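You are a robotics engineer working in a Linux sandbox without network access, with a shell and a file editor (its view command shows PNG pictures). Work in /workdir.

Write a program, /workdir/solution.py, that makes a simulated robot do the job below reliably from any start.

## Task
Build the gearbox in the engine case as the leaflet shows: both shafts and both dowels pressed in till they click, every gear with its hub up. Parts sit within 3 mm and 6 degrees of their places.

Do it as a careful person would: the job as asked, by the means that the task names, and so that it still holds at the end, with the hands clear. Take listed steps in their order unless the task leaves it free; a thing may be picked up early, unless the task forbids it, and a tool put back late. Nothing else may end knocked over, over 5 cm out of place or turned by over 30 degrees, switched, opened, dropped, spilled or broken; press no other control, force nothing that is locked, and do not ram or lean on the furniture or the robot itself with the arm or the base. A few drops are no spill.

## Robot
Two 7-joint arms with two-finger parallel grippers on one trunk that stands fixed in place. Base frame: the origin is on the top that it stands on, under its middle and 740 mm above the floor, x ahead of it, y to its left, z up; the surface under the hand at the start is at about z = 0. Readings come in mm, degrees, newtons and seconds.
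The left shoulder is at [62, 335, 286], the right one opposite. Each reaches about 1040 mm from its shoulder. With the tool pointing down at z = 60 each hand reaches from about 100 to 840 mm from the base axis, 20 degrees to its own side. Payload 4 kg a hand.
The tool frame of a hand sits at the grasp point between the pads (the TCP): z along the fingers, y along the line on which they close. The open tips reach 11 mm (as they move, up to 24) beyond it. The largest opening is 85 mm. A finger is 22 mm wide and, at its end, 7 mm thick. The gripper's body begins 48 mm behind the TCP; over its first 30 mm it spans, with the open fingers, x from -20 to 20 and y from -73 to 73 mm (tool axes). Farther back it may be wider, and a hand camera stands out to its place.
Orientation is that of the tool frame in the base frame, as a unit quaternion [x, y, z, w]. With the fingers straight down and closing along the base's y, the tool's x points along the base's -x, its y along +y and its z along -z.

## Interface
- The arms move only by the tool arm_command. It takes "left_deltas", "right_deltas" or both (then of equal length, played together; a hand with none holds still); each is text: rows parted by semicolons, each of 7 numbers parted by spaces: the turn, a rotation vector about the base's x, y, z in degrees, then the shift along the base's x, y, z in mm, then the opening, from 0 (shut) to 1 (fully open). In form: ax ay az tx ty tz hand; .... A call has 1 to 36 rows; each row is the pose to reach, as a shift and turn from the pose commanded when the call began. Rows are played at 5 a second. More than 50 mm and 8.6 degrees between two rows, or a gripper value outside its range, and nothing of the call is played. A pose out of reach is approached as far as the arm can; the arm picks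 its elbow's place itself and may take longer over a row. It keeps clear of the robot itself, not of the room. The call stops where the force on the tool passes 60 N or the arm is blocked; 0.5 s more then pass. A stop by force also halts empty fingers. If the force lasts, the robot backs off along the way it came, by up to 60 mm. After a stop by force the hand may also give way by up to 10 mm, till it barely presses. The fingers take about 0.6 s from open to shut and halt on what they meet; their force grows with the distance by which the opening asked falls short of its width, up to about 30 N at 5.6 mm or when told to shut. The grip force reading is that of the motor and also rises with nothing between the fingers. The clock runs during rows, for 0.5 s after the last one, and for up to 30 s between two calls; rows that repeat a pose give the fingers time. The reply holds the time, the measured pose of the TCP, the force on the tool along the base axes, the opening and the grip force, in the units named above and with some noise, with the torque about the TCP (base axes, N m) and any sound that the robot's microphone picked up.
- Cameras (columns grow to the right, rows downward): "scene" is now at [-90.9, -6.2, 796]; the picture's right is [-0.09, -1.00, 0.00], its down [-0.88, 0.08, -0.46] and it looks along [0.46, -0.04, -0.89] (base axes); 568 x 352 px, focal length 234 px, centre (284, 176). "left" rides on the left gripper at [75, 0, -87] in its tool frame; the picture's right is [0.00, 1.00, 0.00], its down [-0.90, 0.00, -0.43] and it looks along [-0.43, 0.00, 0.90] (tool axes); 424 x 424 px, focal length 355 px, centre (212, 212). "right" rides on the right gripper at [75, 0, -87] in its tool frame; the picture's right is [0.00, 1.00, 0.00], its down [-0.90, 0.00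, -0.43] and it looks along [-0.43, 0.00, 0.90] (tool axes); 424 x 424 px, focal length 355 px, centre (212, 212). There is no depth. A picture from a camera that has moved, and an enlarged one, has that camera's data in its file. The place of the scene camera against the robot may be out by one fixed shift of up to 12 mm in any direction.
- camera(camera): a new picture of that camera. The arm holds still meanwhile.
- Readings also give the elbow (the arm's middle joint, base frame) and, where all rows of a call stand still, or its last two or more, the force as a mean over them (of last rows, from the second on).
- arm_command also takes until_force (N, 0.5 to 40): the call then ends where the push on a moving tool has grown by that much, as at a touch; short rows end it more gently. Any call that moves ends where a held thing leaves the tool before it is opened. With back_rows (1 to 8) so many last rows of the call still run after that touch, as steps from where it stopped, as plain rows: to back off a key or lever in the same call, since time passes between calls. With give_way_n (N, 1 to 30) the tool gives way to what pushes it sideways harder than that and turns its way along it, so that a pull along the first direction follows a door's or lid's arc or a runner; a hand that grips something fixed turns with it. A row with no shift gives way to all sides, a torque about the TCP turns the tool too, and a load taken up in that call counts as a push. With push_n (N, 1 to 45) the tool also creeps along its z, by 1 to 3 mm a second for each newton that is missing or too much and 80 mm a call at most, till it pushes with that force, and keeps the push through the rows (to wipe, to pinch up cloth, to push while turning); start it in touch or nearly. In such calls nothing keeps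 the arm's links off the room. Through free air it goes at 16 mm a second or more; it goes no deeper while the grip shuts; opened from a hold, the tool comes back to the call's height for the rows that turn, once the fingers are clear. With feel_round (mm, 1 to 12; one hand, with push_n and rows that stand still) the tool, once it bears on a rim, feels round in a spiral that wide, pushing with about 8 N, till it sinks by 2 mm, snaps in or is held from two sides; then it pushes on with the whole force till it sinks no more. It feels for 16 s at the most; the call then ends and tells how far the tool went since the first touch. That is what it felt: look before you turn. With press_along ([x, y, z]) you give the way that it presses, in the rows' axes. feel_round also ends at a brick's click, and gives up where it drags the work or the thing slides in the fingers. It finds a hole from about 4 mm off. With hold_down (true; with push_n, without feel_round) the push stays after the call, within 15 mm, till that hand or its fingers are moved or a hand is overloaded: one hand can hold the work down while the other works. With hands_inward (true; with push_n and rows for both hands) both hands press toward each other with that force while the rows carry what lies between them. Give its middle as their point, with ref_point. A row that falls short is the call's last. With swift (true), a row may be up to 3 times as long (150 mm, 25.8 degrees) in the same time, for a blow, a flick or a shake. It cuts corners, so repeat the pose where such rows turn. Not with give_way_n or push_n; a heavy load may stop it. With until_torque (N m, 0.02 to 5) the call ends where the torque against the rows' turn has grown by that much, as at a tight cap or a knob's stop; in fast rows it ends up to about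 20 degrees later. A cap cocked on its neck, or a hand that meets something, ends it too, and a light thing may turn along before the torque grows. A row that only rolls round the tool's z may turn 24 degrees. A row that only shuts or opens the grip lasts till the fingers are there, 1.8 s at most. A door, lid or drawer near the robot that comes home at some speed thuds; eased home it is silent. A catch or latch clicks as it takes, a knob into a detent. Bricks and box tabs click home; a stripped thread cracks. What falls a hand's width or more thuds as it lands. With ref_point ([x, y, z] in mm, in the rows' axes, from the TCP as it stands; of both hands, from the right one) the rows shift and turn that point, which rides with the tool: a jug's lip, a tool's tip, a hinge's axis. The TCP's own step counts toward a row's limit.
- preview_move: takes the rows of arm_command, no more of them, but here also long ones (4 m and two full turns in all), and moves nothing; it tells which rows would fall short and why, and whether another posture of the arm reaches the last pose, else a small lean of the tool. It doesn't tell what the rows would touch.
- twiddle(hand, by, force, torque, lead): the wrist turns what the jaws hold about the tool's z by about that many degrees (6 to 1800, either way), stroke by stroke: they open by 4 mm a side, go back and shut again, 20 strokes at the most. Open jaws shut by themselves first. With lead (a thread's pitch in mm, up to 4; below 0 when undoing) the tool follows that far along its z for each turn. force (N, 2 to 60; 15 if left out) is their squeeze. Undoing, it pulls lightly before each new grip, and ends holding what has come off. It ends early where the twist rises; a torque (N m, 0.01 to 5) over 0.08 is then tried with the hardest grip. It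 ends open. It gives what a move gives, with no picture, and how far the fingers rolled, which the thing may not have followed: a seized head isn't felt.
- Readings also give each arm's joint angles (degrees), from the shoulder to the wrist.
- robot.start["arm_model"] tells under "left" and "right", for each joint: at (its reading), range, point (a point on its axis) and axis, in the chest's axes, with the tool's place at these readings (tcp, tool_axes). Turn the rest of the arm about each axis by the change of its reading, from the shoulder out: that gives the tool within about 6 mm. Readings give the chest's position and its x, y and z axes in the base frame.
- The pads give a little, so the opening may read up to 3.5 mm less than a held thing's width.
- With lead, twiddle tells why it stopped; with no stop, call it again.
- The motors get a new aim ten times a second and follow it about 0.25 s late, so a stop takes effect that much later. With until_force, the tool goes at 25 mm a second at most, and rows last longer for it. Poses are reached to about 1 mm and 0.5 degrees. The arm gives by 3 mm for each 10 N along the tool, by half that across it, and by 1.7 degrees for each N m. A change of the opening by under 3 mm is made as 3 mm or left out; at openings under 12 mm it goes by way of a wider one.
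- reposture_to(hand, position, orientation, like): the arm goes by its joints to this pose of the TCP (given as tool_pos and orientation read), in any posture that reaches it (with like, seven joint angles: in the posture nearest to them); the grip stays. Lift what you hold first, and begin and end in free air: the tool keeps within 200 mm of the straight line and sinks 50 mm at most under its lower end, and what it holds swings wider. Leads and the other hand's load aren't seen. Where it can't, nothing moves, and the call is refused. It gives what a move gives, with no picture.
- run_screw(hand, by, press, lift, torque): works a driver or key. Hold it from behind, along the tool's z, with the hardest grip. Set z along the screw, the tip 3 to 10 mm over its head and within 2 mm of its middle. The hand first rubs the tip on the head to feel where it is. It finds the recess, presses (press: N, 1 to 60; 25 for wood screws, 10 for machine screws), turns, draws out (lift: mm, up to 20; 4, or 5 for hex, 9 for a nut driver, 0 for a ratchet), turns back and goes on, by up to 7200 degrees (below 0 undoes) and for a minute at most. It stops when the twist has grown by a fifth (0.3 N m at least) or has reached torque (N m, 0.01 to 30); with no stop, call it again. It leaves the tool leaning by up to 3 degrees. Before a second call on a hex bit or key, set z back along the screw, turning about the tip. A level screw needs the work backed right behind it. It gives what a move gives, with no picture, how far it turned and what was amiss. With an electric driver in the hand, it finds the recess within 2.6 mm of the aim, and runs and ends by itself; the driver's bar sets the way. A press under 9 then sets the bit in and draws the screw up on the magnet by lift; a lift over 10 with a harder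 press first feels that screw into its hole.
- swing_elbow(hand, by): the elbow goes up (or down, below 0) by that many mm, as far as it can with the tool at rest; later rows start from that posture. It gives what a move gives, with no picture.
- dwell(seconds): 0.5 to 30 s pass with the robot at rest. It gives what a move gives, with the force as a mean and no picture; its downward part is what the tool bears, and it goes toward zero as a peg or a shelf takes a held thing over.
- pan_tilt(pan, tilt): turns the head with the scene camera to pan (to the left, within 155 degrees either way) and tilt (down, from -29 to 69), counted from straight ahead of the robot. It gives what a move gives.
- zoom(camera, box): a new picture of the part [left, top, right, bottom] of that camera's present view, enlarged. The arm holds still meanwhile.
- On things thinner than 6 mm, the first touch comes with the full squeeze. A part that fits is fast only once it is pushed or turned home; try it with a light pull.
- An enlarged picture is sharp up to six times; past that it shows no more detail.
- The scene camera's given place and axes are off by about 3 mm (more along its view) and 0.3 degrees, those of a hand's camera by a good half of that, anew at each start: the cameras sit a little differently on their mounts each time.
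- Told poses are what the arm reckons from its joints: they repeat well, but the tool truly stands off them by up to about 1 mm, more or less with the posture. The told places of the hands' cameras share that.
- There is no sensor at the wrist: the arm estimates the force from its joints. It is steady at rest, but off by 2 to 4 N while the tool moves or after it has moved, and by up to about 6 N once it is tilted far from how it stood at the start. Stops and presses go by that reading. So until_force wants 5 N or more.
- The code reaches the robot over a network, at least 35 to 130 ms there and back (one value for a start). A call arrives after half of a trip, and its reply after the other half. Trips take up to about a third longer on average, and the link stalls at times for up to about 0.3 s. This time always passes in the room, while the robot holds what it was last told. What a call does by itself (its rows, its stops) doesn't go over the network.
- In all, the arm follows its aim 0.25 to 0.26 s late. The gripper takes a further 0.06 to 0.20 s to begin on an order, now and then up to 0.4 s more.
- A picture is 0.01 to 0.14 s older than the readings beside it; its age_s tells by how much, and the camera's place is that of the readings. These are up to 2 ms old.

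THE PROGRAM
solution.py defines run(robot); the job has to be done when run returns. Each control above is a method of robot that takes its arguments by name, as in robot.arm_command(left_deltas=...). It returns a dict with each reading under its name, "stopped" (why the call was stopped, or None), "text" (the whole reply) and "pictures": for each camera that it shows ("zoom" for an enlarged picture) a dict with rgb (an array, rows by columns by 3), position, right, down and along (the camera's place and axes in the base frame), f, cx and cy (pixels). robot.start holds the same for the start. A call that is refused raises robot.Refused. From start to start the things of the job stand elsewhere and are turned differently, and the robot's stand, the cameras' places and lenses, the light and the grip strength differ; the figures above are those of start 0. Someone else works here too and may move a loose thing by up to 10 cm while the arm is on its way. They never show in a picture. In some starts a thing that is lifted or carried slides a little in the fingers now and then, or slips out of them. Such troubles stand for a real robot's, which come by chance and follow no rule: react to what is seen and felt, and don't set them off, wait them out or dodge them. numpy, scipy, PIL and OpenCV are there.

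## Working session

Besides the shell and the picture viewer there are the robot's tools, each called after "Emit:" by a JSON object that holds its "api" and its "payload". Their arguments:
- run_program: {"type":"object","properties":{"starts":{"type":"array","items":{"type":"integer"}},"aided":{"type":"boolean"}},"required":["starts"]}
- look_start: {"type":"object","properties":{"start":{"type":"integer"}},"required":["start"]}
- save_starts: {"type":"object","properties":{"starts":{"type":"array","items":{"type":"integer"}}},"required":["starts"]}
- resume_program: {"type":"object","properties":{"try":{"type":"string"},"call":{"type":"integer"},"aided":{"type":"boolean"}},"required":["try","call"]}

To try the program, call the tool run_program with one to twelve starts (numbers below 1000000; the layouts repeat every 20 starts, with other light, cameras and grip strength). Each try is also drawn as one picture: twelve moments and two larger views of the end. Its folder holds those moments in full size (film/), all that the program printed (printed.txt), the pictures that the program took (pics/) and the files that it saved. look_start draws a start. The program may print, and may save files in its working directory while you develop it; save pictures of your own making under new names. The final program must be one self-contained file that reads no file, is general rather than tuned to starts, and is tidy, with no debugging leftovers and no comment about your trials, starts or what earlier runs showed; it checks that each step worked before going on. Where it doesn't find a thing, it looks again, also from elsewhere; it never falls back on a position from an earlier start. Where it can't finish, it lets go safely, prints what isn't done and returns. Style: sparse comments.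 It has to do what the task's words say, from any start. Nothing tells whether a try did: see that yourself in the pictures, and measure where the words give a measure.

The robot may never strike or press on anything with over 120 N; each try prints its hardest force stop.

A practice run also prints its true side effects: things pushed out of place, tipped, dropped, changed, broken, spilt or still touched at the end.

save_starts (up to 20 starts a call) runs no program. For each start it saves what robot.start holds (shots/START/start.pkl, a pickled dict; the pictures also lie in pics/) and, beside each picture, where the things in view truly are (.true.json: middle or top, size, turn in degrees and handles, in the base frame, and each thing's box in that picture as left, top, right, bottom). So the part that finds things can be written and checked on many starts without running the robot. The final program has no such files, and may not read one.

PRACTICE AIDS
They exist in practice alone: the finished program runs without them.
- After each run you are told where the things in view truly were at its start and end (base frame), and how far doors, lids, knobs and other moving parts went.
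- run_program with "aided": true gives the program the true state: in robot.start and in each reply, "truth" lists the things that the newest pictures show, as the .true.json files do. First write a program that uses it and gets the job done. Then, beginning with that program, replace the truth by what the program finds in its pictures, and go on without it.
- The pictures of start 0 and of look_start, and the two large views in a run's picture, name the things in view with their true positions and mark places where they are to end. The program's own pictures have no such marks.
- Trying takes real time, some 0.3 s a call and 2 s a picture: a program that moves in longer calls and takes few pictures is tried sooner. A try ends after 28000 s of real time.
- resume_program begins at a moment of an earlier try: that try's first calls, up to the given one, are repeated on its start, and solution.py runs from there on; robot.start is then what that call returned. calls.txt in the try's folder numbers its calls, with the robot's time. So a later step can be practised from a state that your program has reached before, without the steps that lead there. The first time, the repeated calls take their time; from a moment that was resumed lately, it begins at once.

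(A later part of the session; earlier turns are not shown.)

Emit:
{"api": "run_program", "payload": {"starts": [130,131,132,133,134,135,136,137,138,139,140,141], "aided": true}}

```text
start 130: the program ran to its end; ended at 590 s after 338 calls; force stops 0; side effects: none; picture: runs/038_start130/film.png
truly, at the start (base frame, mm): largest silver gear middle [194.0, 416.0, 14.0], turned -166.0 degrees; small black gear middle [366.0, -44.0, 20.0], turned 77.0 degrees; large silver gear middle [367.0, 342.0, 20.0], turned 32.0 degrees; middle black gear middle [177.0, -195.0, 8.0], turned -22.0 degrees; small silver gear middle [467.0, 8.0, 20.0], turned 98.0 degrees; large black gear middle [197.0, 84.0, 8.0], turned 83.0 degrees; smallest silver gear middle [183.0, 323.0, 8.0], turned -14.0 degrees; bronze bush middle [298.0, -233.0, 18.0], turned 85.0 degrees; black main shaft middle [440.0, -80.0, 71.0], turned -90.0 degrees; silver countershaft middle [440.0, -140.0, 71.0], turned -90.0 degrees; hollow dowel middle [416.0, 24.0, 19.0], turned -85.0 degrees; hollow dowel middle [507.0, 175.0, 5.0], turned -47.0 degrees; left engine case middle [321.0, 110.0, 27.0], turned -90.0 degrees; gearbox parts board middle [350.0, 110.0, 15.0], turned -90.0 degrees; gearbox leaflet middle [625.0, 110.0, 133.0], turned -90.0 degrees; orange shop t-shirt middle [407.0, 683.0, 44.0], its own corners (two of the hem, then the upper outer ends) [[399.0, 777.0, 3.0], [426.0, 673.0, 2.0], [278.0, 764.0, 12.0], [467.0, 752.0, 1.0]], the middle of its top edge [375.0, 573.0, 5.0], 12% lying open
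truly, at the end (base frame, mm): largest silver gear middle [325.0, 47.0, 44.0], turned 103.0 degrees; large silver gear middle [325.0, 47.0, 60.0], turned -58.0 degrees; small silver gear middle [325.0, 47.0, 76.0], turned 98.0 degrees; large black gear middle [325.0, 88.0, 92.0], turned 173.0 degrees; smallest silver gear middle [326.0, 47.0, 92.0], turned -74.0 degrees; bronze bush middle [325.0, 47.0, 105.0], turned 145.0 degrees; black main shaft middle [325.0, 88.0, 75.0], turned -120.0 degrees; silver countershaft middle [325.0, 47.0, 75.0], turned -45.0 degrees; hollow dowel middle [368.0, 14.0, 41.0], turned -168.0 degrees; hollow dowel middle [291.0, 197.0, 41.0], turned -123.0 degrees; orange shop t-shirt middle [407.0, 683.0, 44.0], its own corners (two of the hem, then the upper outer ends) [[399.0, 777.0, 3.0], [426.0, 673.0, 2.0], [278.0, 764.0, 12.0], [467.0, 752.0, 1.0]], the middle of its top edge [375.0, 573.0, 5.0], 12% lying open
fitted 12, 337 calls, sim 590 s, real 499 s []

start 131: the program ran to its end; ended at 903 s after 520 calls; force stops 0; side effects: none; picture: runs/038_start131/film.png
truly, at the start (base frame, mm): largest silver gear middle [153.0, 183.0, 16.0], turned -11.0 degrees; small black gear middle [429.0, -122.0, 20.0], turned 14.0 degrees; large silver gear middle [418.0, 202.0, 20.0], turned -14.0 degrees; middle black gear middle [153.0, -327.0, 14.0], turned -57.0 degrees; small silver gear middle [295.0, 157.0, 20.0], turned -172.0 degrees; large black gear middle [148.0, 12.0, 14.0], turned -152.0 degrees; smallest silver gear middle [192.0, 294.0, 20.0], turned -18.0 degrees; bronze bush middle [439.0, -320.0, 12.0], turned -21.0 degrees; black main shaft middle [390.0, -230.0, 71.0], turned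 -90.0 degrees; silver countershaft middle [390.0, -290.0, 71.0], turned -90.0 degrees; hollow dowel middle [382.0, -190.0, 17.0], turned -30.0 degrees; gearbox leaflet middle [575.0, -40.0, 133.0], turned -90.0 degrees; gearbox parts board middle [300.0, -40.0, 15.0], turned -90.0 degrees; left engine case middle [271.0, -40.0, 27.0], turned -90.0 degrees; orange shop t-shirt middle [357.0, 533.0, 44.0], its own corners (two of the hem, then the upper outer ends) [[349.0, 627.0, 3.0], [376.0, 523.0, 2.0], [229.0, 614.0, 12.0], [417.0, 602.0, 1.0]], the middle of its top edge [326.0, 423.0, 5.0], 12% lying open
truly, at the end (base frame, mm): largest silver gear middle [275.0, -103.0, 44.0], turned -100.0 degrees; large silver gear middle [275.0, -103.0, 60.0], turned 40.0 degrees; small silver gear middle [275.0, -103.0, 76.0], turned -157.0 degrees; large black gear middle [275.0, -62.0, 92.0], turned -64.0 degrees; smallest silver gear middle [275.0, -103.0, 92.0], turned 12.0 degrees; black main shaft middle [275.0, -62.0, 75.0], turned -59.0 degrees; silver countershaft middle [275.0, -103.0, 75.0], turned -14.0 degrees; orange shop t-shirt middle [357.0, 533.0, 44.0], its own corners (two of the hem, then the upper outer ends) [[349.0, 627.0, 3.0], [376.0, 523.0, 2.0], [229.0, 614.0, 12.0], [417.0, 602.0, 1.0]], the middle of its top edge [326.0, 423.0, 5.0], 12% lying open; gearbox leaflet middle [575.0, -40.0, 133.0], turned -90.0 degrees; gearbox parts board middle [300.0, -40.0, 15.0], turned -90.0 degrees; left engine case middle [271.0, -40.0, 27.0], turned -90.0 degrees
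<run_path>.Abort: too many troubles
fitted 11, 520 calls, sim 903 s, real 688 s ['94:large silver gear slipped out', '384:second dowel did not click', '402:no way to take second dowel', '420:second dowel is not where it was', '520:second dowel cannot be found']

start 132: the program ran to its end; ended at 661 s after 353 calls; force stops 0; side effects: none; picture: runs/038_start132/film.png
truly, at the start (base frame, mm): largest silver gear middle [170.0, 128.0, 8.0], turned -23.0 degrees; small black gear middle [490.0, -194.0, 15.0], turned -40.0 degrees; large silver gear middle [346.0, 331.0, 15.0], turned 118.0 degrees; middle black gear middle [268.0, -300.0, 20.0], turned -122.0 degrees; small silver gear middle [486.0, 175.0, 18.0], turned 176.0 degrees; large black gear middle [177.0, -78.0, 8.0], turned 119.0 degrees; smallest silver gear middle [207.0, 262.0, 15.0], turned -177.0 degrees; bronze bush middle [416.0, -370.0, 18.0], turned 85.0 degrees; black main shaft middle [440.0, -230.0, 71.0], turned -90.0 degrees; silver countershaft middle [440.0, -290.0, 71.0], turned -90.0 degrees; hollow dowel middle [503.0, 22.0, 5.0], turned -165.0 degrees; hollow dowel middle [293.0, -187.0, 17.0], turned -135.0 degrees; gearbox leaflet middle [628.0, -20.0, 133.0], turned -90.0 degrees; left engine case middle [321.0, -40.0, 27.0], turned -90.0 degrees; gearbox parts board middle [350.0, -40.0, 15.0], turned -90.0 degrees
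truly, at the end (base frame, mm): largest silver gear middle [325.0, -103.0, 44.0], turned -92.0 degrees; large silver gear middle [325.0, -103.0, 60.0], turned 87.0 degrees; small silver gear middle [325.0, -103.0, 76.0], turned -75.0 degrees; large black gear middle [325.0, -62.0, 92.0], turned 59.0 degrees; smallest silver gear middle [325.0, -103.0, 92.0], turned 138.0 degrees; black main shaft middle [325.0, -62.0, 75.0], turned -30.0 degrees; hollow dowel middle [291.0, 47.0, 41.0], turned -108.0 degrees; hollow dowel middle [368.0, -136.0, 41.0], turned 2.0 degrees; orange shop t-shirt middle [407.0, 533.0, 44.0], its own corners (two of the hem, then the upper outer ends) [[399.0, 627.0, 3.0], [426.0, 523.0, 2.0], [279.0, 614.0, 12.0], [467.0, 602.0, 1.0]], the middle of its top edge [376.0, 423.0, 5.0], 12% lying open
fitted 12, 353 calls, sim 661 s, real 617 s ['114:small black gear has been moved']

start 133: the program ran to its end; ended at 620 s after 363 calls; force stops 0; side effects: none; picture: runs/038_start133/film.png
truly, at the start (base frame, mm): largest silver gear middle [230.0, 222.0, 20.0], turned 82.0 degrees; small black gear middle [473.0, -137.0, 20.0], turned -143.0 degrees; large silver gear middle [432.0, 219.0, 20.0], turned 101.0 degrees; middle black gear middle [211.0, -322.0, 16.0], turned -54.0 degrees; small silver gear middle [434.0, 62.0, 21.0], turned 167.0 degrees; large black gear middle [174.0, -119.0, 8.0], turned 80.0 degrees; smallest silver gear middle [237.0, 294.0, 20.0], turned 159.0 degrees; bronze bush middle [297.0, -424.0, 6.0], turned 25.0 degrees; black main shaft middle [440.0, -230.0, 71.0], turned -90.0 degrees; silver countershaft middle [440.0, -290.0, 71.0], turned -90.0 degrees; hollow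 dowel middle [404.0, 117.0, 17.0], turned 135.0 degrees; hollow dowel middle [468.0, 119.0, 17.0], turned 177.0 degrees; gearbox leaflet middle [628.0, -20.0, 133.0], turned -89.0 degrees; left engine case middle [321.0, -40.0, 27.0], turned -90.0 degrees; gearbox parts board middle [350.0, -40.0, 15.0], turned -90.0 degrees; orange shop t-shirt middle [408.0, 533.0, 44.0], its own corners (two of the hem, then the upper outer ends) [[400.0, 627.0, 3.0], [426.0, 523.0, 2.0], [279.0, 614.0, 12.0], [467.0, 602.0, 1.0]], the middle of its top edge [376.0, 423.0, 5.0], 12% lying open
truly, at the end (base frame, mm): largest silver gear middle [325.0, -103.0, 44.0], turned 86.0 degrees; large silver gear middle [325.0, -103.0, 60.0], turned 60.0 degrees; small silver gear middle [325.0, -103.0, 76.0], turned 152.0 degrees; large black gear middle [325.0, -62.0, 92.0], turned 177.0 degrees; smallest silver gear middle [325.0, -103.0, 92.0], turned -171.0 degrees; bronze bush middle [325.0, -103.0, 105.0], turned 25.0 degrees; black main shaft middle [325.0, -62.0, 75.0], turned -65.0 degrees; silver countershaft middle [325.0, -103.0, 75.0], turned -30.0 degrees; hollow dowel middle [368.0, -136.0, 41.0], turned 17.0 degrees; hollow dowel middle [291.0, 47.0, 41.0], turned -29.0 degrees; orange shop t-shirt middle [408.0, 533.0, 44.0], its own corners (two of the hem, then the upper outer ends) [[400.0, 627.0, 3.0], [426.0, 523.0, 2.0], [279.0, 614.0, 12.0], [467.0, 602.0, 1.0]], the middle of its top edge [376.0, 423.0, 5.0], 12% lying open
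fitted 12, 362 calls, sim 620 s, real 554 s ['203:large black gear slipped out', '327:second dowel slipped out']

start 134: the program ran to its end; ended at 640 s after 365 calls; force stops 0; side effects: none; picture: runs/038_start134/film.png
truly, at the start (base frame, mm): largest silver gear middle [198.0, 143.0, 15.0], turned -63.0 degrees; small black gear middle [479.0, -144.0, 20.0], turned -23.0 degrees; large silver gear middle [308.0, 282.0, 20.0], turned 83.0 degrees; middle black gear middle [176.0, -304.0, 8.0], turned -49.0 degrees; small silver gear middle [456.0, 118.0, 20.0], turned 33.0 degrees; large black gear middle [238.0, -202.0, 20.0], turned -124.0 degrees; smallest silver gear middle [203.0, 254.0, 14.0], turned 128.0 degrees; bronze bush middle [301.0, -431.0, 6.0], turned 45.0 degrees; black main shaft middle [440.0, -230.0, 71.0], turned -90.0 degrees; silver countershaft middle [440.0, -290.0, 71.0], turned -90.0 degrees; hollow dowel middle [498.0, -191.0, 5.0], turned 151.0 degrees; hollow dowel middle [439.0, 49.0, 17.0], turned 139.0 degrees; left engine case middle [321.0, -40.0, 27.0], turned -90.0 degrees; gearbox parts board middle [350.0, -40.0, 15.0], turned -90.0 degrees; gearbox leaflet middle [630.0, -18.0, 133.0], turned -91.0 degrees
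truly, at the end (base frame, mm): largest silver gear middle [325.0, -103.0, 44.0], turned -148.0 degrees; small black gear middle [325.0, -62.0, 60.0], turned 9.0 degrees; large silver gear middle [326.0, -103.0, 60.0], turned 106.0 degrees; small silver gear middle [325.0, -103.0, 76.0], turned 18.0 degrees; large black gear middle [325.0, -62.0, 92.0], turned -94.0 degrees; smallest silver gear middle [325.0, -103.0, 92.0], turned 56.0 degrees; bronze bush middle [325.0, -103.0, 105.0], turned 28.0 degrees; black main shaft middle [325.0, -62.0, 75.0], turned -45.0 degrees; silver countershaft middle [325.0, -103.0, 75.0], turned -60.0 degrees; hollow dowel middle [291.0, 47.0, 41.0], turned -93.0 degrees; hollow dowel middle [368.0, -136.0, 41.0], turned 138.0 degrees; orange shop t-shirt middle [407.0, 533.0, 44.0], its own corners (two of the hem, then the upper outer ends) [[399.0, 627.0, 3.0], [426.0, 523.0, 2.0], [279.0, 614.0, 12.0], [467.0, 602.0, 1.0]], the middle of its top edge [376.0, 423.0, 5.0], 12% lying open
fitted 12, 365 calls, sim 640 s, real 594 s ['265:first dowel slipped out']

start 135: the program ran to its end; ended at 693 s after 379 calls; force stops 0; side effects: none; picture: runs/038_start135/film.png
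truly, at the start (base frame, mm): largest silver gear middle [246.0, 279.0, 20.0], turned -178.0 degrees; small black gear middle [472.0, -74.0, 20.0], turned -35.0 degrees; large silver gear middle [371.0, 417.0, 18.0], turned 98.0 degrees; middle black gear middle [256.0, -263.0, 20.0], turned -176.0 degrees; small silver gear middle [487.0, 148.0, 17.0], turned 16.0 degrees; large black gear middle [205.0, -13.0, 15.0], turned 164.0 degrees; smallest silver gear middle [204.0, 186.0, 14.0], turned 57.0 degrees; bronze bush middle [394.0, -201.0, 18.0], turned -164.0 degrees; black main shaft middle [440.0, -130.0, 71.0], turned -90.0 degrees; silver countershaft middle [440.0, -190.0, 71.0], turned -90.0 degrees; hollow dowel middle [489.0, 16.0, 5.0], turned -162.0 degrees; hollow dowel middle [341.0, 201.0, 18.0], turned -1.0 degrees; gearbox leaflet middle [625.0, 60.0, 133.0], turned -90.0 degrees; left engine case middle [321.0, 60.0, 27.0], turned -90.0 degrees; gearbox parts board middle [350.0, 60.0, 15.0], turned -90.0 degrees
truly, at the end (base frame, mm): largest silver gear middle [325.0, -3.0, 44.0], turned -169.0 degrees; small black gear middle [326.0, 38.0, 60.0], turned -1.0 degrees; large silver gear middle [325.0, -3.0, 60.0], turned -39.0 degrees; small silver gear middle [326.0, -3.0, 76.0], turned 57.0 degrees; large black gear middle [326.0, 38.0, 92.0], turned 60.0 degrees; smallest silver gear middle [325.0, -3.0, 92.0], turned -38.0 degrees; bronze bush middle [325.0, -3.0, 105.0], turned -163.0 degrees; black main shaft middle [325.0, 38.0, 75.0], turned -44.0 degrees; silver countershaft middle [325.0, -3.0, 75.0], turned -45.0 degrees; hollow dowel middle [368.0, -36.0, 41.0], turned 158.0 degrees; hollow dowel middle [291.0, 147.0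, 41.0], turned 136.0 degrees; orange shop t-shirt middle [408.0, 633.0, 44.0], its own corners (two of the hem, then the upper outer ends) [[400.0, 727.0, 3.0], [426.0, 623.0, 2.0], [279.0, 714.0, 12.0], [467.0, 702.0, 1.0]], the middle of its top edge [376.0, 523.0, 5.0], 12% lying open
fitted 12, 377 calls, sim 693 s, real 615 s ['98:large silver gear slipped out']

start 136: the program ran to its end; ended at 575 s after 319 calls; force stops 0; side effects: none; picture: runs/038_start136/film.png
truly, at the start (base frame, mm): largest silver gear middle [213.0, 366.0, 18.0], turned -88.0 degrees; small black gear middle [454.0, -16.0, 20.0], turned 44.0 degrees; large silver gear middle [422.0, 424.0, 16.0], turned 99.0 degrees; middle black gear middle [244.0, -270.0, 20.0], turned 43.0 degrees; small silver gear middle [444.0, 275.0, 20.0], turned 70.0 degrees; large black gear middle [190.0, 36.0, 8.0], turned -127.0 degrees; smallest silver gear middle [188.0, 186.0, 8.0], turned -170.0 degrees; bronze bush middle [401.0, -267.0, 18.0], turned -117.0 degrees; black main shaft middle [440.0, -130.0, 71.0], turned -90.0 degrees; silver countershaft middle [440.0, -190.0, 71.0], turned -90.0 degrees; hollow dowel middle [431.0, 169.0, 17.0], turned 168.0 degrees; hollow dowel middle [477.0, -167.0, 17.0], turned -112.0 degrees; left engine case middle [321.0, 60.0, 27.0], turned -90.0 degrees; gearbox parts board middle [350.0, 60.0, 15.0], turned -90.0 degrees; gearbox leaflet middle [615.0, 55.0, 133.0], turned -90.0 degrees
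truly, at the end (base frame, mm): largest silver gear middle [325.0, -3.0, 44.0], turned -88.0 degrees; small black gear middle [325.0, 38.0, 60.0], turned 59.0 degrees; large silver gear middle [325.0, -3.0, 60.0], turned 21.0 degrees; small silver gear middle [325.0, -3.0, 76.0], turned -5.0 degrees; large black gear middle [325.0, 38.0, 92.0], turned 143.0 degrees; smallest silver gear middle [326.0, -3.0, 92.0], turned 115.0 degrees; bronze bush middle [325.0, -3.0, 105.0], turned -42.0 degrees; black main shaft middle [325.0, 38.0, 75.0], turned -74.0 degrees; silver countershaft middle [325.0, -3.0, 75.0], turned -59.0 degrees; hollow dowel middle [291.0, 147.0, 41.0], turned -76.0 degrees; hollow dowel middle [368.0, -36.0, 41.0], turned -99.0 degrees; orange shop t-shirt middle [407.0, 633.0, 44.0], its own corners (two of the hem, then the upper outer ends) [[399.0, 727.0, 3.0], [426.0, 623.0, 2.0], [279.0, 714.0, 12.0], [467.0, 702.0, 1.0]], the middle of its top edge [375.0, 523.0, 5.0], 12% lying open
fitted 12, 319 calls, sim 575 s, real 509 s []

start 137: the program ran to its end; ended at 555 s after 315 calls; force stops 0; side effects: none; picture: runs/038_start137/film.png
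truly, at the start (base frame, mm): largest silver gear middle [196.0, 332.0, 15.0], turned -67.0 degrees; small black gear middle [387.0, -125.0, 20.0], turned -11.0 degrees; large silver gear middle [449.0, 409.0, 20.0], turned 75.0 degrees; middle black gear middle [245.0, -266.0, 20.0], turned -80.0 degrees; small silver gear middle [447.0, 172.0, 20.0], turned -84.0 degrees; large black gear middle [202.0, -105.0, 14.0], turned 71.0 degrees; smallest silver gear middle [242.0, 217.0, 20.0], turned 98.0 degrees; bronze bush middle [360.0, -254.0, 18.0], turned 88.0 degrees; black main shaft middle [440.0, -130.0, 71.0], turned -90.0 degrees; silver countershaft middle [440.0, -190.0, 71.0], turned -90.0 degrees; hollow dowel middle [392.0, -166.0, 17.0], turned -10.0 degrees; hollow dowel middle [468.0, -52.0, 17.0], turned 104.0 degrees; gearbox leaflet middle [609.0, 140.0, 133.0], turned -92.0 degrees; left engine case middle [321.0, 60.0, 27.0], turned -90.0 degrees; gearbox parts board middle [350.0, 60.0, 15.0], turned -90.0 degrees
truly, at the end (base frame, mm): largest silver gear middle [325.0, -3.0, 44.0], turned -81.0 degrees; large silver gear middle [325.0, -3.0, 60.0], turned -39.0 degrees; small silver gear middle [325.0, -3.0, 76.0], turned -125.0 degrees; large black gear middle [325.0, 38.0, 92.0], turned 162.0 degrees; smallest silver gear middle [325.0, -3.0, 92.0], turned 83.0 degrees; black main shaft middle [325.0, 38.0, 75.0], turned -72.0 degrees; hollow dowel middle [368.0, -36.0, 41.0], turned 126.0 degrees; orange shop t-shirt middle [407.0, 633.0, 44.0], its own corners (two of the hem, then the upper outer ends) [[399.0, 727.0, 3.0], [426.0, 623.0, 2.0], [279.0, 714.0, 12.0], [467.0, 702.0, 1.0]], the middle of its top edge [375.0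, 523.0, 5.0], 12% lying open
fitted 12, 315 calls, sim 555 s, real 496 s []

start 138: the program ran to its end; ended at 636 s after 343 calls; force stops 0; side effects: none; picture: runs/038_start138/film.png
truly, at the start (base frame, mm): largest silver gear middle [133.0, 94.0, 8.0], turned 89.0 degrees; small black gear middle [336.0, -205.0, 20.0], turned -117.0 degrees; large silver gear middle [294.0, 284.0, 20.0], turned 123.0 degrees; middle black gear middle [213.0, -361.0, 20.0], turned -105.0 degrees; small silver gear middle [389.0, 42.0, 20.0], turned -95.0 degrees; large black gear middle [146.0, -215.0, 8.0], turned -166.0 degrees; smallest silver gear middle [226.0, 195.0, 20.0], turned -138.0 degrees; bronze bush middle [354.0, -417.0, 6.0], turned 80.0 degrees; black main shaft middle [390.0, -230.0, 71.0], turned -90.0 degrees; silver countershaft middle [390.0, -290.0, 71.0], turned -90.0 degrees; hollow dowel middle [438.0, 58.0, 5.0], turned -164.0 degrees; hollow dowel middle [454.0, 161.0, 5.0], turned 63.0 degrees; left engine case middle [271.0, -40.0, 27.0], turned -90.0 degrees; gearbox parts board middle [300.0, -40.0, 15.0], turned -90.0 degrees; gearbox leaflet middle [575.0, -40.0, 133.0], turned -90.0 degrees
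truly, at the end (base frame, mm): largest silver gear middle [275.0, -103.0, 44.0], turned 54.0 degrees; large silver gear middle [275.0, -103.0, 60.0], turned 156.0 degrees; small silver gear middle [275.0, -103.0, 76.0], turned -124.0 degrees; large black gear middle [276.0, -62.0, 92.0], turned -76.0 degrees; smallest silver gear middle [275.0, -103.0, 92.0], turned -123.0 degrees; black main shaft middle [275.0, -62.0, 75.0], turned -62.0 degrees; hollow dowel middle [318.0, -136.0, 41.0], turned -140.0 degrees; hollow dowel middle [241.0, 47.0, 41.0], turned -80.0 degrees; orange shop t-shirt middle [358.0, 533.0, 44.0], its own corners (two of the hem, then the upper outer ends) [[350.0, 627.0, 3.0], [376.0, 523.0, 2.0], [229.0, 614.0, 12.0], [417.0, 602.0, 1.0]], the middle of its top edge [326.0, 423.0, 5.0], 12% lying open
fitted 12, 343 calls, sim 636 s, real 571 s []

start 139: the program ran to its end; ended at 650 s after 355 calls; force stops 0; side effects: none; picture: runs/038_start139/film.png
truly, at the start (base frame, mm): largest silver gear middle [208.0, 175.0, 20.0], turned -15.0 degrees; small black gear middle [446.0, -137.0, 8.0], turned 51.0 degrees; large silver gear middle [253.0, 274.0, 20.0], turned 116.0 degrees; middle black gear middle [191.0, -313.0, 20.0], turned -18.0 degrees; small silver gear middle [354.0, 164.0, 20.0], turned 73.0 degrees; large black gear middle [134.0, -133.0, 8.0], turned 170.0 degrees; smallest silver gear middle [142.0, 252.0, 8.0], turned 105.0 degrees; bronze bush middle [418.0, -365.0, 18.0], turned 115.0 degrees; black main shaft middle [390.0, -230.0, 71.0], turned -90.0 degrees; silver countershaft middle [390.0, -290.0, 71.0], turned -90.0 degrees; hollow dowel middle [407.0, -164.0, 17.0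], turned 49.0 degrees; hollow dowel middle [444.0, 122.0, 5.0], turned -107.0 degrees; gearbox leaflet middle [575.0, -40.0, 133.0], turned -90.0 degrees; gearbox parts board middle [300.0, -40.0, 15.0], turned -90.0 degrees; left engine case middle [271.0, -40.0, 27.0], turned -90.0 degrees
truly, at the end (base frame, mm): largest silver gear middle [275.0, -103.0, 44.0], turned -58.0 degrees; large silver gear middle [275.0, -103.0, 60.0], turned 32.0 degrees; small silver gear middle [275.0, -103.0, 76.0], turned 88.0 degrees; large black gear middle [275.0, -62.0, 92.0], turned -115.0 degrees; smallest silver gear middle [275.0, -103.0, 92.0], turned 29.0 degrees; bronze bush middle [275.0, -103.0, 105.0], turned -154.0 degrees; black main shaft middle [275.0, -62.0, 75.0], turned -61.0 degrees; hollow dowel middle [318.0, -136.0, 41.0], turned -75.0 degrees; hollow dowel middle [241.0, 47.0, 41.0], turned -56.0 degrees; orange shop t-shirt middle [357.0, 533.0, 44.0], its own corners (two of the hem, then the upper outer ends) [[349.0, 627.0, 3.0], [376.0, 523.0, 2.0], [229.0, 614.0, 12.0], [417.0, 602.0, 1.0]], the middle of its top edge [326.0, 423.0, 5.0], 12% lying open
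fitted 12, 355 calls, sim 650 s, real 603 s []

start 140: the program ran to its end; ended at 687 s after 396 calls; force stops 0; side effects: none; picture: runs/038_start140/film.png
truly, at the start (base frame, mm): largest silver gear middle [201.0, 300.0, 15.0], turned 144.0 degrees; small black gear middle [457.0, -138.0, 20.0], turned -168.0 degrees; large silver gear middle [341.0, 234.0, 20.0], turned -17.0 degrees; middle black gear middle [275.0, -330.0, 20.0], turned -90.0 degrees; small silver gear middle [441.0, 57.0, 20.0], turned 95.0 degrees; large black gear middle [200.0, -289.0, 14.0], turned -86.0 degrees; smallest silver gear middle [233.0, 156.0, 20.0], turned 115.0 degrees; bronze bush middle [297.0, -425.0, 6.0], turned 160.0 degrees; black main shaft middle [440.0, -230.0, 71.0], turned -90.0 degrees; silver countershaft middle [440.0, -290.0, 71.0], turned -90.0 degrees; hollow dowel middle [500.0, 59.0, 5.0], turned 135.0 degrees; hollow dowel middle [420.0, -115.0, 17.0], turned -4.0 degrees; left engine case middle [321.0, -40.0, 27.0], turned -90.0 degrees; gearbox parts board middle [350.0, -40.0, 15.0], turned -90.0 degrees; gearbox leaflet middle [625.0, -40.0, 133.0], turned -90.0 degrees
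truly, at the end (base frame, mm): largest silver gear middle [325.0, -103.0, 44.0], turned 132.0 degrees; small black gear middle [325.0, -62.0, 60.0], turned -167.0 degrees; large silver gear middle [325.0, -104.0, 60.0], turned 15.0 degrees; small silver gear middle [325.0, -104.0, 76.0], turned 51.0 degrees; large black gear middle [325.0, -62.0, 92.0], turned -41.0 degrees; smallest silver gear middle [325.0, -103.0, 92.0], turned 71.0 degrees; black main shaft middle [325.0, -62.0, 75.0], turned -45.0 degrees; hollow dowel middle [368.0, -137.0, 41.0], turned -59.0 degrees; hollow dowel middle [291.0, 46.0, 41.0], turned -87.0 degrees; orange shop t-shirt middle [408.0, 533.0, 44.0], its own corners (two of the hem, then the upper outer ends) [[400.0, 627.0, 3.0], [426.0, 523.0, 2.0], [279.0, 614.0, 12.0], [467.0, 602.0, 1.0]], the middle of its top edge [376.0, 423.0, 5.0], 12% lying open
fitted 12, 395 calls, sim 687 s, real 616 s ['115:small black gear slipped out', '263:first dowel slipped out']

start 141: the program ran to its end; ended at 581 s after 328 calls; force stops 0; side effects: none; picture: runs/038_start141/film.png
truly, at the start (base frame, mm): largest silver gear middle [223.0, 175.0, 20.0], turned -74.0 degrees; small black gear middle [384.0, -223.0, 20.0], turned -66.0 degrees; large silver gear middle [427.0, 305.0, 20.0], turned 36.0 degrees; middle black gear middle [185.0, -326.0, 8.0], turned -21.0 degrees; small silver gear middle [475.0, 84.0, 20.0], turned -78.0 degrees; large black gear middle [180.0, -84.0, 8.0], turned 13.0 degrees; smallest silver gear middle [269.0, 288.0, 20.0], turned -101.0 degrees; bronze bush middle [245.0, -422.0, 6.0], turned -161.0 degrees; black main shaft middle [440.0, -230.0, 71.0], turned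 -90.0 degrees; silver countershaft middle [440.0, -290.0, 71.0], turned -90.0 degrees; hollow dowel middle [461.0, -137.0, 17.0], turned 101.0 degrees; hollow dowel middle [424.0, -31.0, 18.0], turned -73.0 degrees; left engine case middle [321.0, -40.0, 27.0], turned -90.0 degrees; gearbox parts board middle [350.0, -40.0, 15.0], turned -90.0 degrees; gearbox leaflet middle [618.0, -31.0, 133.0], turned -90.0 degrees
truly, at the end (base frame, mm): largest silver gear middle [325.0, -103.0, 44.0], turned -117.0 degrees; large silver gear middle [325.0, -103.0, 60.0], turned -9.0 degrees; small silver gear middle [325.0, -103.0, 76.0], turned -123.0 degrees; large black gear middle [325.0, -62.0, 92.0], turned -62.0 degrees; smallest silver gear middle [326.0, -103.0, 92.0], turned -71.0 degrees; bronze bush middle [326.0, -103.0, 105.0], turned -147.0 degrees; black main shaft middle [325.0, -62.0, 75.0], turned -31.0 degrees; silver countershaft middle [325.0, -103.0, 75.0], turned -104.0 degrees; hollow dowel middle [368.0, -136.0, 41.0], turned 142.0 degrees; hollow dowel middle [291.0, 47.0, 41.0], turned 123.0 degrees; orange shop t-shirt middle [408.0, 533.0, 44.0], its own corners (two of the hem, then the upper outer ends) [[400.0, 627.0, 3.0], [426.0, 523.0, 2.0], [279.0, 614.0, 12.0], [467.0, 602.0, 1.0]], the middle of its top edge [376.0, 423.0, 5.0], 12% lying open
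fitted 12, 327 calls, sim 581 s, real 578 s []
```

```bash
cd /workdir; cat lg.sh; ./lg.sh 038_start131 345 425 210
```

```text
#!/bin/bash
# lg.sh RUNGLOB FROM TO : log lines for calls FROM..TO without the bookkeeping lines
cat /workdir/runs/$1*/log.txt | awk -v a=$2 -v b=$3 '$1+0>=a && $1+0<=b' | grep -v -E "> (travel|plan_release|approach|find_case|check_hold|spot|take|put|park|hover_over|seated|seen_seated)|^ *(File|return|r = f|~|\^|raise|self\.|During|Trace)" | sed -E 's/ +/ /g; s/\(right hand\)|\(left hand\)//; s/until_force/uf/; s/stopped in row/row/' | cut -c1-${4:-200}
345 619.3 . arm l [ 248.8 -242.9 38.5] az-60 t45.3 F [-0.3 1.8 -0.2] w 22.0 
346 620.5 . arm l [ 248.3 -242.5 74. ] az-60 t45.3 F [-1. 0.3 -1. ] w 22.0 
346 620.5 > advance second dowel
347 622.0 . arm l [ 248.1 -242.9 119.7] az-60 t45.3 F [-1. 0.5 -0.5] w 44.0 
348 626.3 . rep l [ 404.4 -208.4 122.4] az-38 t40.8 F [ 1.3 0. -0.1] w 44.0 
349 630.4 . rep l [ 258.9 -260.7 92.6] az-60 t0.2 F [ 1.4 0.5 -0.2] w 44.0 
350 631.4 . arm l [ 259.1 -260.7 92.9] az-60 t0.2 F [ 1.5 0.4 -0.4] w 44.0 
350 631.4 > examine second dowel
351 631.4 ~ find 0.75 [ 259. -260.7 17.1] moved [-0.2 0.4 -5.9] tilt 5.9
351 631.4 ~ refine 0.84 [ 258.7 -260.1 17.1] moved [-0.3 0.6 0. ] tilt 0.0
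351 631.4 = True TRUE [260.0, -262.0, 23.0] t180 err [-1.3 1.9 -5.9] t0
352 633.2 . arm l [ 258. -260.1 87.4] az-60 t0.2 F [0.9 0.2 0. ] w 23.9 
352 633.2 = grasp 4.6 left [ 258.7 -260.1 44.7] w 10 open 24
353 634.4 . arm l [ 258.3 -260.3 64. ] az-60 t0.2 F [ 0.8 -0.4 1.1] w 23.9 
354 634.4 ~ polish 0.72 [ 258.6 -259.8 17.2] moved [-0.1 0.4 0. ] tilt 0.0
355 636.3 . arm l {'uf': 8} [ 258.4 -259.8 44.5] az-60 t0.2 F [ 0.3 -0.2 0.5] w 23.9 
356 637.7 . arm l [ 258.4 -259.8 44.5] az-60 t0.2 F [ 0.3 -0.3 0.6] w 9.9 
357 639.5 . arm l [ 258.3 -259.4 84.4] az-60 t0.2 F [ 0.4 -1.3 -1.5] w 9.9 
357 639.5 = fit 1.5 [ 316.6 -136.4 67.1] open 22
358 641.5 . arm l [ 316.7 -136.3 110. ] az-30 t0.3 F [ 0.5 -1.7 -0.9] w 9.9 
359 641.5 ~ refine 0.81 [274.5 -62. 25.6] moved [ 0.3 -0. -0.1] tilt 0.1
360 641.5 ~ polish 0.73 [ 0.1 0. 26.2] moved [ 0. 0. -1.2] tilt 180.0
360 641.5 = True TRUE [319.0, -137.0, 89.0] t180 err [-2.3 0.8 -5.8] t0
360 641.5 = fit 1.5 [ 317. -136.4 66.5] open 22
360 641.5 > press_in second dowel
361 644.0 . arm l {'uf': 8} [ 317.2 -136.4 78.4] az-30 t0.2 F [ 0.6 -1.1 0.7] w 9.9 
362 646.5 . arm l {'uf': 8} [ 317.2 -136.6 71.9] az-30 t0.2 F [-0.8 1. 2.2] w 9.9 ['row 9 : FORCE']
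363 649.1 . arm l {'uf': 30} [ 317.7 -136.9 65.3] az-30 t0.3 F [ 0. 3.8 12. ] w 9.9 
364 649.9 . arm l [ 317.7 -137.1 65.2] az-30 t0.2 F [-0.1 0.1 1.3] w 9.9 
365 651.2 . arm l [ 317.7 -137. 65.1] az-30 t0.2 F [-0.2 0. 0.5] w 22.0 
366 652.6 . arm l [ 317.6 -136.6 120.7] az-30 t0.1 F [ 0.7 1.7 -0.3] w 22.0 
366 652.6 > press_home second dowel
366 652.6 > push_on second dowel
367 653.7 . arm l [ 317.3 -136.5 100.3] az-30 t0.2 F [ 0.4 -0.2 0.4] w 22.0 
368 654.9 . arm l [ 317.3 -136.5 100.4] az-30 t0.2 F [ 0.5 -0.2 0.5] w 0.0 
369 659.8 . arm l {'uf': 38} [ 317.4 -136.7 63.4] az-30 t0.2 F [0.1 1.2 6.2] w 0.0 
370 661.0 . arm l [ 317. -136.4 100.2] az-30 t0.0 F [ 1.2 -0.7 -1.1] w 0.0 
370 661.0 > push_on black main shaft
371 662.5 . arm l [ 316.9 -136.7 170.6] az-30 t0.0 F [ 1.5 0.3 -1.5] w 0.0 
372 664.0 . arm l [274. -62.1 178.2] az-30 t0.0 F [-0.4 -1.1 0.5] w 0.0 
373 665.0 . arm l [274.2 -62.3 177.9] az-30 t0.1 F [-0.4 -1.2 0.6] w 0.0 
374 669.9 . arm l {'uf': 38} [274.8 -61.8 153.8] az-30 t0.3 F [-4.8 8.5 33.5] w 0.0 
375 671.1 . arm l [274.5 -61.3 177.7] az-30 t0.1 F [0. 0.2 0.6] w 0.0 
375 671.1 > push_on silver countershaft
376 672.4 . arm l [ 274.5 -103.7 178. ] az-30 t0.2 F [ 0.8 -0.1 -0.6] w 0.0 
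377 673.4 . arm l [ 274.5 -103.7 177.9] az-30 t0.1 F [ 0.9 -0.1 -0.7] w 0.0 
378 678.2 . arm l {'uf': 38} [ 274.8 -104. 154.1] az-30 t0.3 F [-4.8 8.5 30.5] w 0.0 
379 679.5 . arm l [ 274.3 -103.6 177.8] az-30 t0.0 F [ 0.5 0.4 -0.6] w 0.0 
379 679.5 > push_on first dowel
380 681.6 . rep l [239.9 46. 159.9] az-30 t0.2 F [ 0.4 -1. 0.6] w 0.0 
381 683.1 . arm l [240. 46.6 99.3] az-30 t0.0 F [ 0.5 -0.6 0.1] w 0.0 
382 684.2 . arm l [240.1 46.4 99.6] az-30 t0.0 F [ 0.4 -0.6 0. ] w 0.0 
383 689.2 . arm l {'uf': 38} [239.7 45.9 75.5] az-30 t0.0 F [ 0.8 -0.1 3. ] w 0.0 ['row 21 : FORCE']
384 690.2 . arm l [239.3 46.5 100. ] az-30 t0.0 F [-0.3 0.4 -0.9] w 0.0 
384 690.2 TROUBLE the second dowel did not click
384 690.2 > recover second dowel
385 691.5 . arm l [239.4 46.5 99.9] az-30 t0.0 F [-0.2 0.3 -0.8] w 9.9 
385 691.5 > survey 
386 694.9 . rep l [328.4 333.1 205.3] az-5 t0.4 F [ 0.7 -0.1 -0.5] w 9.9 
387 698.1 . rep l [149.9 475.2 279.8] az20 t0.3 F [-0.2 -1.1 -0.3] w 9.9 
388 699.2 . arm l [150.1 475.2 279.7] az20 t0.2 F [-0.2 -1.2 -0.3] w 9.9 
395 700.3 > search second dowel
396 706.6 . rep l [259.4 319.7 199.4] az0 t0.3 F [0.4 0.6 0.8] w 9.9 
397 709.8 . rep l [384.5 133.3 250.6] az-75 t0.2 F [-0.1 1.5 0.4] w 9.9 
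398 713.0 . rep l [ 330.1 -129.6 262.8] az210 t0.1 F [1.2 0.5 0.1] w 9.9 
399 714.6 . arm l [ 330.2 -129.6 263. ] az210 t0.0 F [1.2 0.6 0.2] w 84.9 
399 714.6 > examine second dowel
400 714.6 ~ find 0.79 [ 302.7 -126.1 37.2] moved [-14.5 10.8 -3.8] tilt 6.7
400 714.6 = True TRUE [303.0, -125.0, 30.0] t0 err [-0.3 -1.1 7.2] t7
400 714.6 second dowel (array([ 302.7, -126.1, 37.2]), 7)
400 714.6 case [274.7 -62.3 14. ] scene [-2.8 4.3 -4.9] lens [array([ 76.6, 0.7, -88.5]), array([ 76.7, 0.3, -86.2])]
400 714.6 > advance second dowel
401 717.4 . arm l [ 315.7 -118.5 247.6] az210 t0.0 F [ 0.5 -1.1 -0.8] w 84.9 
401 717.4 > examine second dowel
402 717.4 ~ find 0.66 [ 301.9 -125.8 36.3] moved [-0.8 0.3 -0.9] tilt 7.9
402 717.4 ~ find 0.60 [ 300.8 -126.9 46. ] moved [-0.1 0.1 -1.1] tilt 2.0
402 717.4 ~ find 0.82 [ 304.9 -125.4 26.4] moved [ 0.4 -0.3 -1.1] tilt 2.2
402 717.4 ~ refine 0.81 [ 304.5 -125.5 30. ] moved [ 0.3 0.3 -0. ] tilt 0.0
402 717.4 = True TRUE [303.0, -125.0, 30.0] t0 err [ 1.5 -0.5 0. ] t0
402 717.4 TROUBLE no way to take the second dowel
402 717.4 > recover second dowel
403 720.6 . arm l [ 315.9 -118.5 247.5] az210 t0.0 F [ 0.5 -1.1 -0.7] w 84.9 
403 720.6 > survey 
404 723.9 . rep l [373.2 138.2 242.4] az-75 t0.3 F [1.1 0.5 0.3] w 84.9 
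405 727.0 . rep l [259.2 320.1 199.8] az0 t0.3 F [ 0. -0.7 0.6] w 84.9 
406 730.5 . rep l [149.8 475. 280.3] az20 t0.4 F [ 1.1 0.6 -0.8] w 84.9 
407 731.5 . arm l [149.9 475. 280.1] az20 t0.3 F [ 1.2 0.7 -0.8] w 84.9 
414 732.6 second dowel (array([ 304.5, -125.5, 30. ]), 0)
414 732.6 case [274.7 -62.3 14. ] scene [-2.8 4.3 -4.9] lens [array([ 76.6, 0.7, -88.5]), array([ 76.7, 0.3, -86.2])]
414 732.6 > advance second dowel
415 739.8 . rep l [259.9 319.7 199.8] az0 t0.4 F [-0.5 0.7 -0.5] w 84.9 
416 743.0 . rep l [373.5 137.3 239.2] az-75 t0.3 F [ 1. -0.3 -0.1] w 84.9 
417 746.1 . rep l [ 317.5 -118. 239.3] az210 t0.3 F [0.3 0.4 0.9] w 84.9 
418 747.1 . arm l [ 317.7 -117.8 240.3] az210 t0.3 F [1. 0. 0.9] w 84.9 
418 747.1 > examine second dowel
419 747.1 ~ find 0.65 [ 303.7 -125.2 29. ] moved [-0.9 0.3 -1. ] tilt 1.6
419 747.1 ~ find 0.65 [ 303.7 -125.2 29. ] moved [ 0.9 1.3 -10.8] tilt 1.6
419 747.1 ~ find 0.65 [ 303.7 -125.2 29. ] moved [-2.6 -0.7 8.8] tilt 1.6
419 747.1 = False None
420 747.1 TROUBLE the second dowel is not where it was
420 747.1 > recover second dowel
421 749.3 . arm l [ 317.7 -117.9 240.3] az210 t0.3 F [0.8 0. 1. ] w 84.9 
422 749.3 ~ polish 0.31 [ 316.7 -136.9 44.2] moved [-0.5 -0.1 3.2] tilt 1.0
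422 749.3 = False TRUE [303.0, -125.0, 30.0] t0 err [ 14.2 -11.8 11. ] None
423 753.1 . rep l [ 313.6 -123.8 240. ] az260 t0.3 F [ 0. 1.1 -0.2] w 84.9 
424 756.4 . rep l [ 307.4 -130.6 239.9] az-50 t0.1 F [1. 1.9 0.2] w 84.9 
425 759.8 . rep l [ 302. -136.7 239.7] az0 t0.3 F [ 0.4 0.4 -0.2] w 84.9 
```

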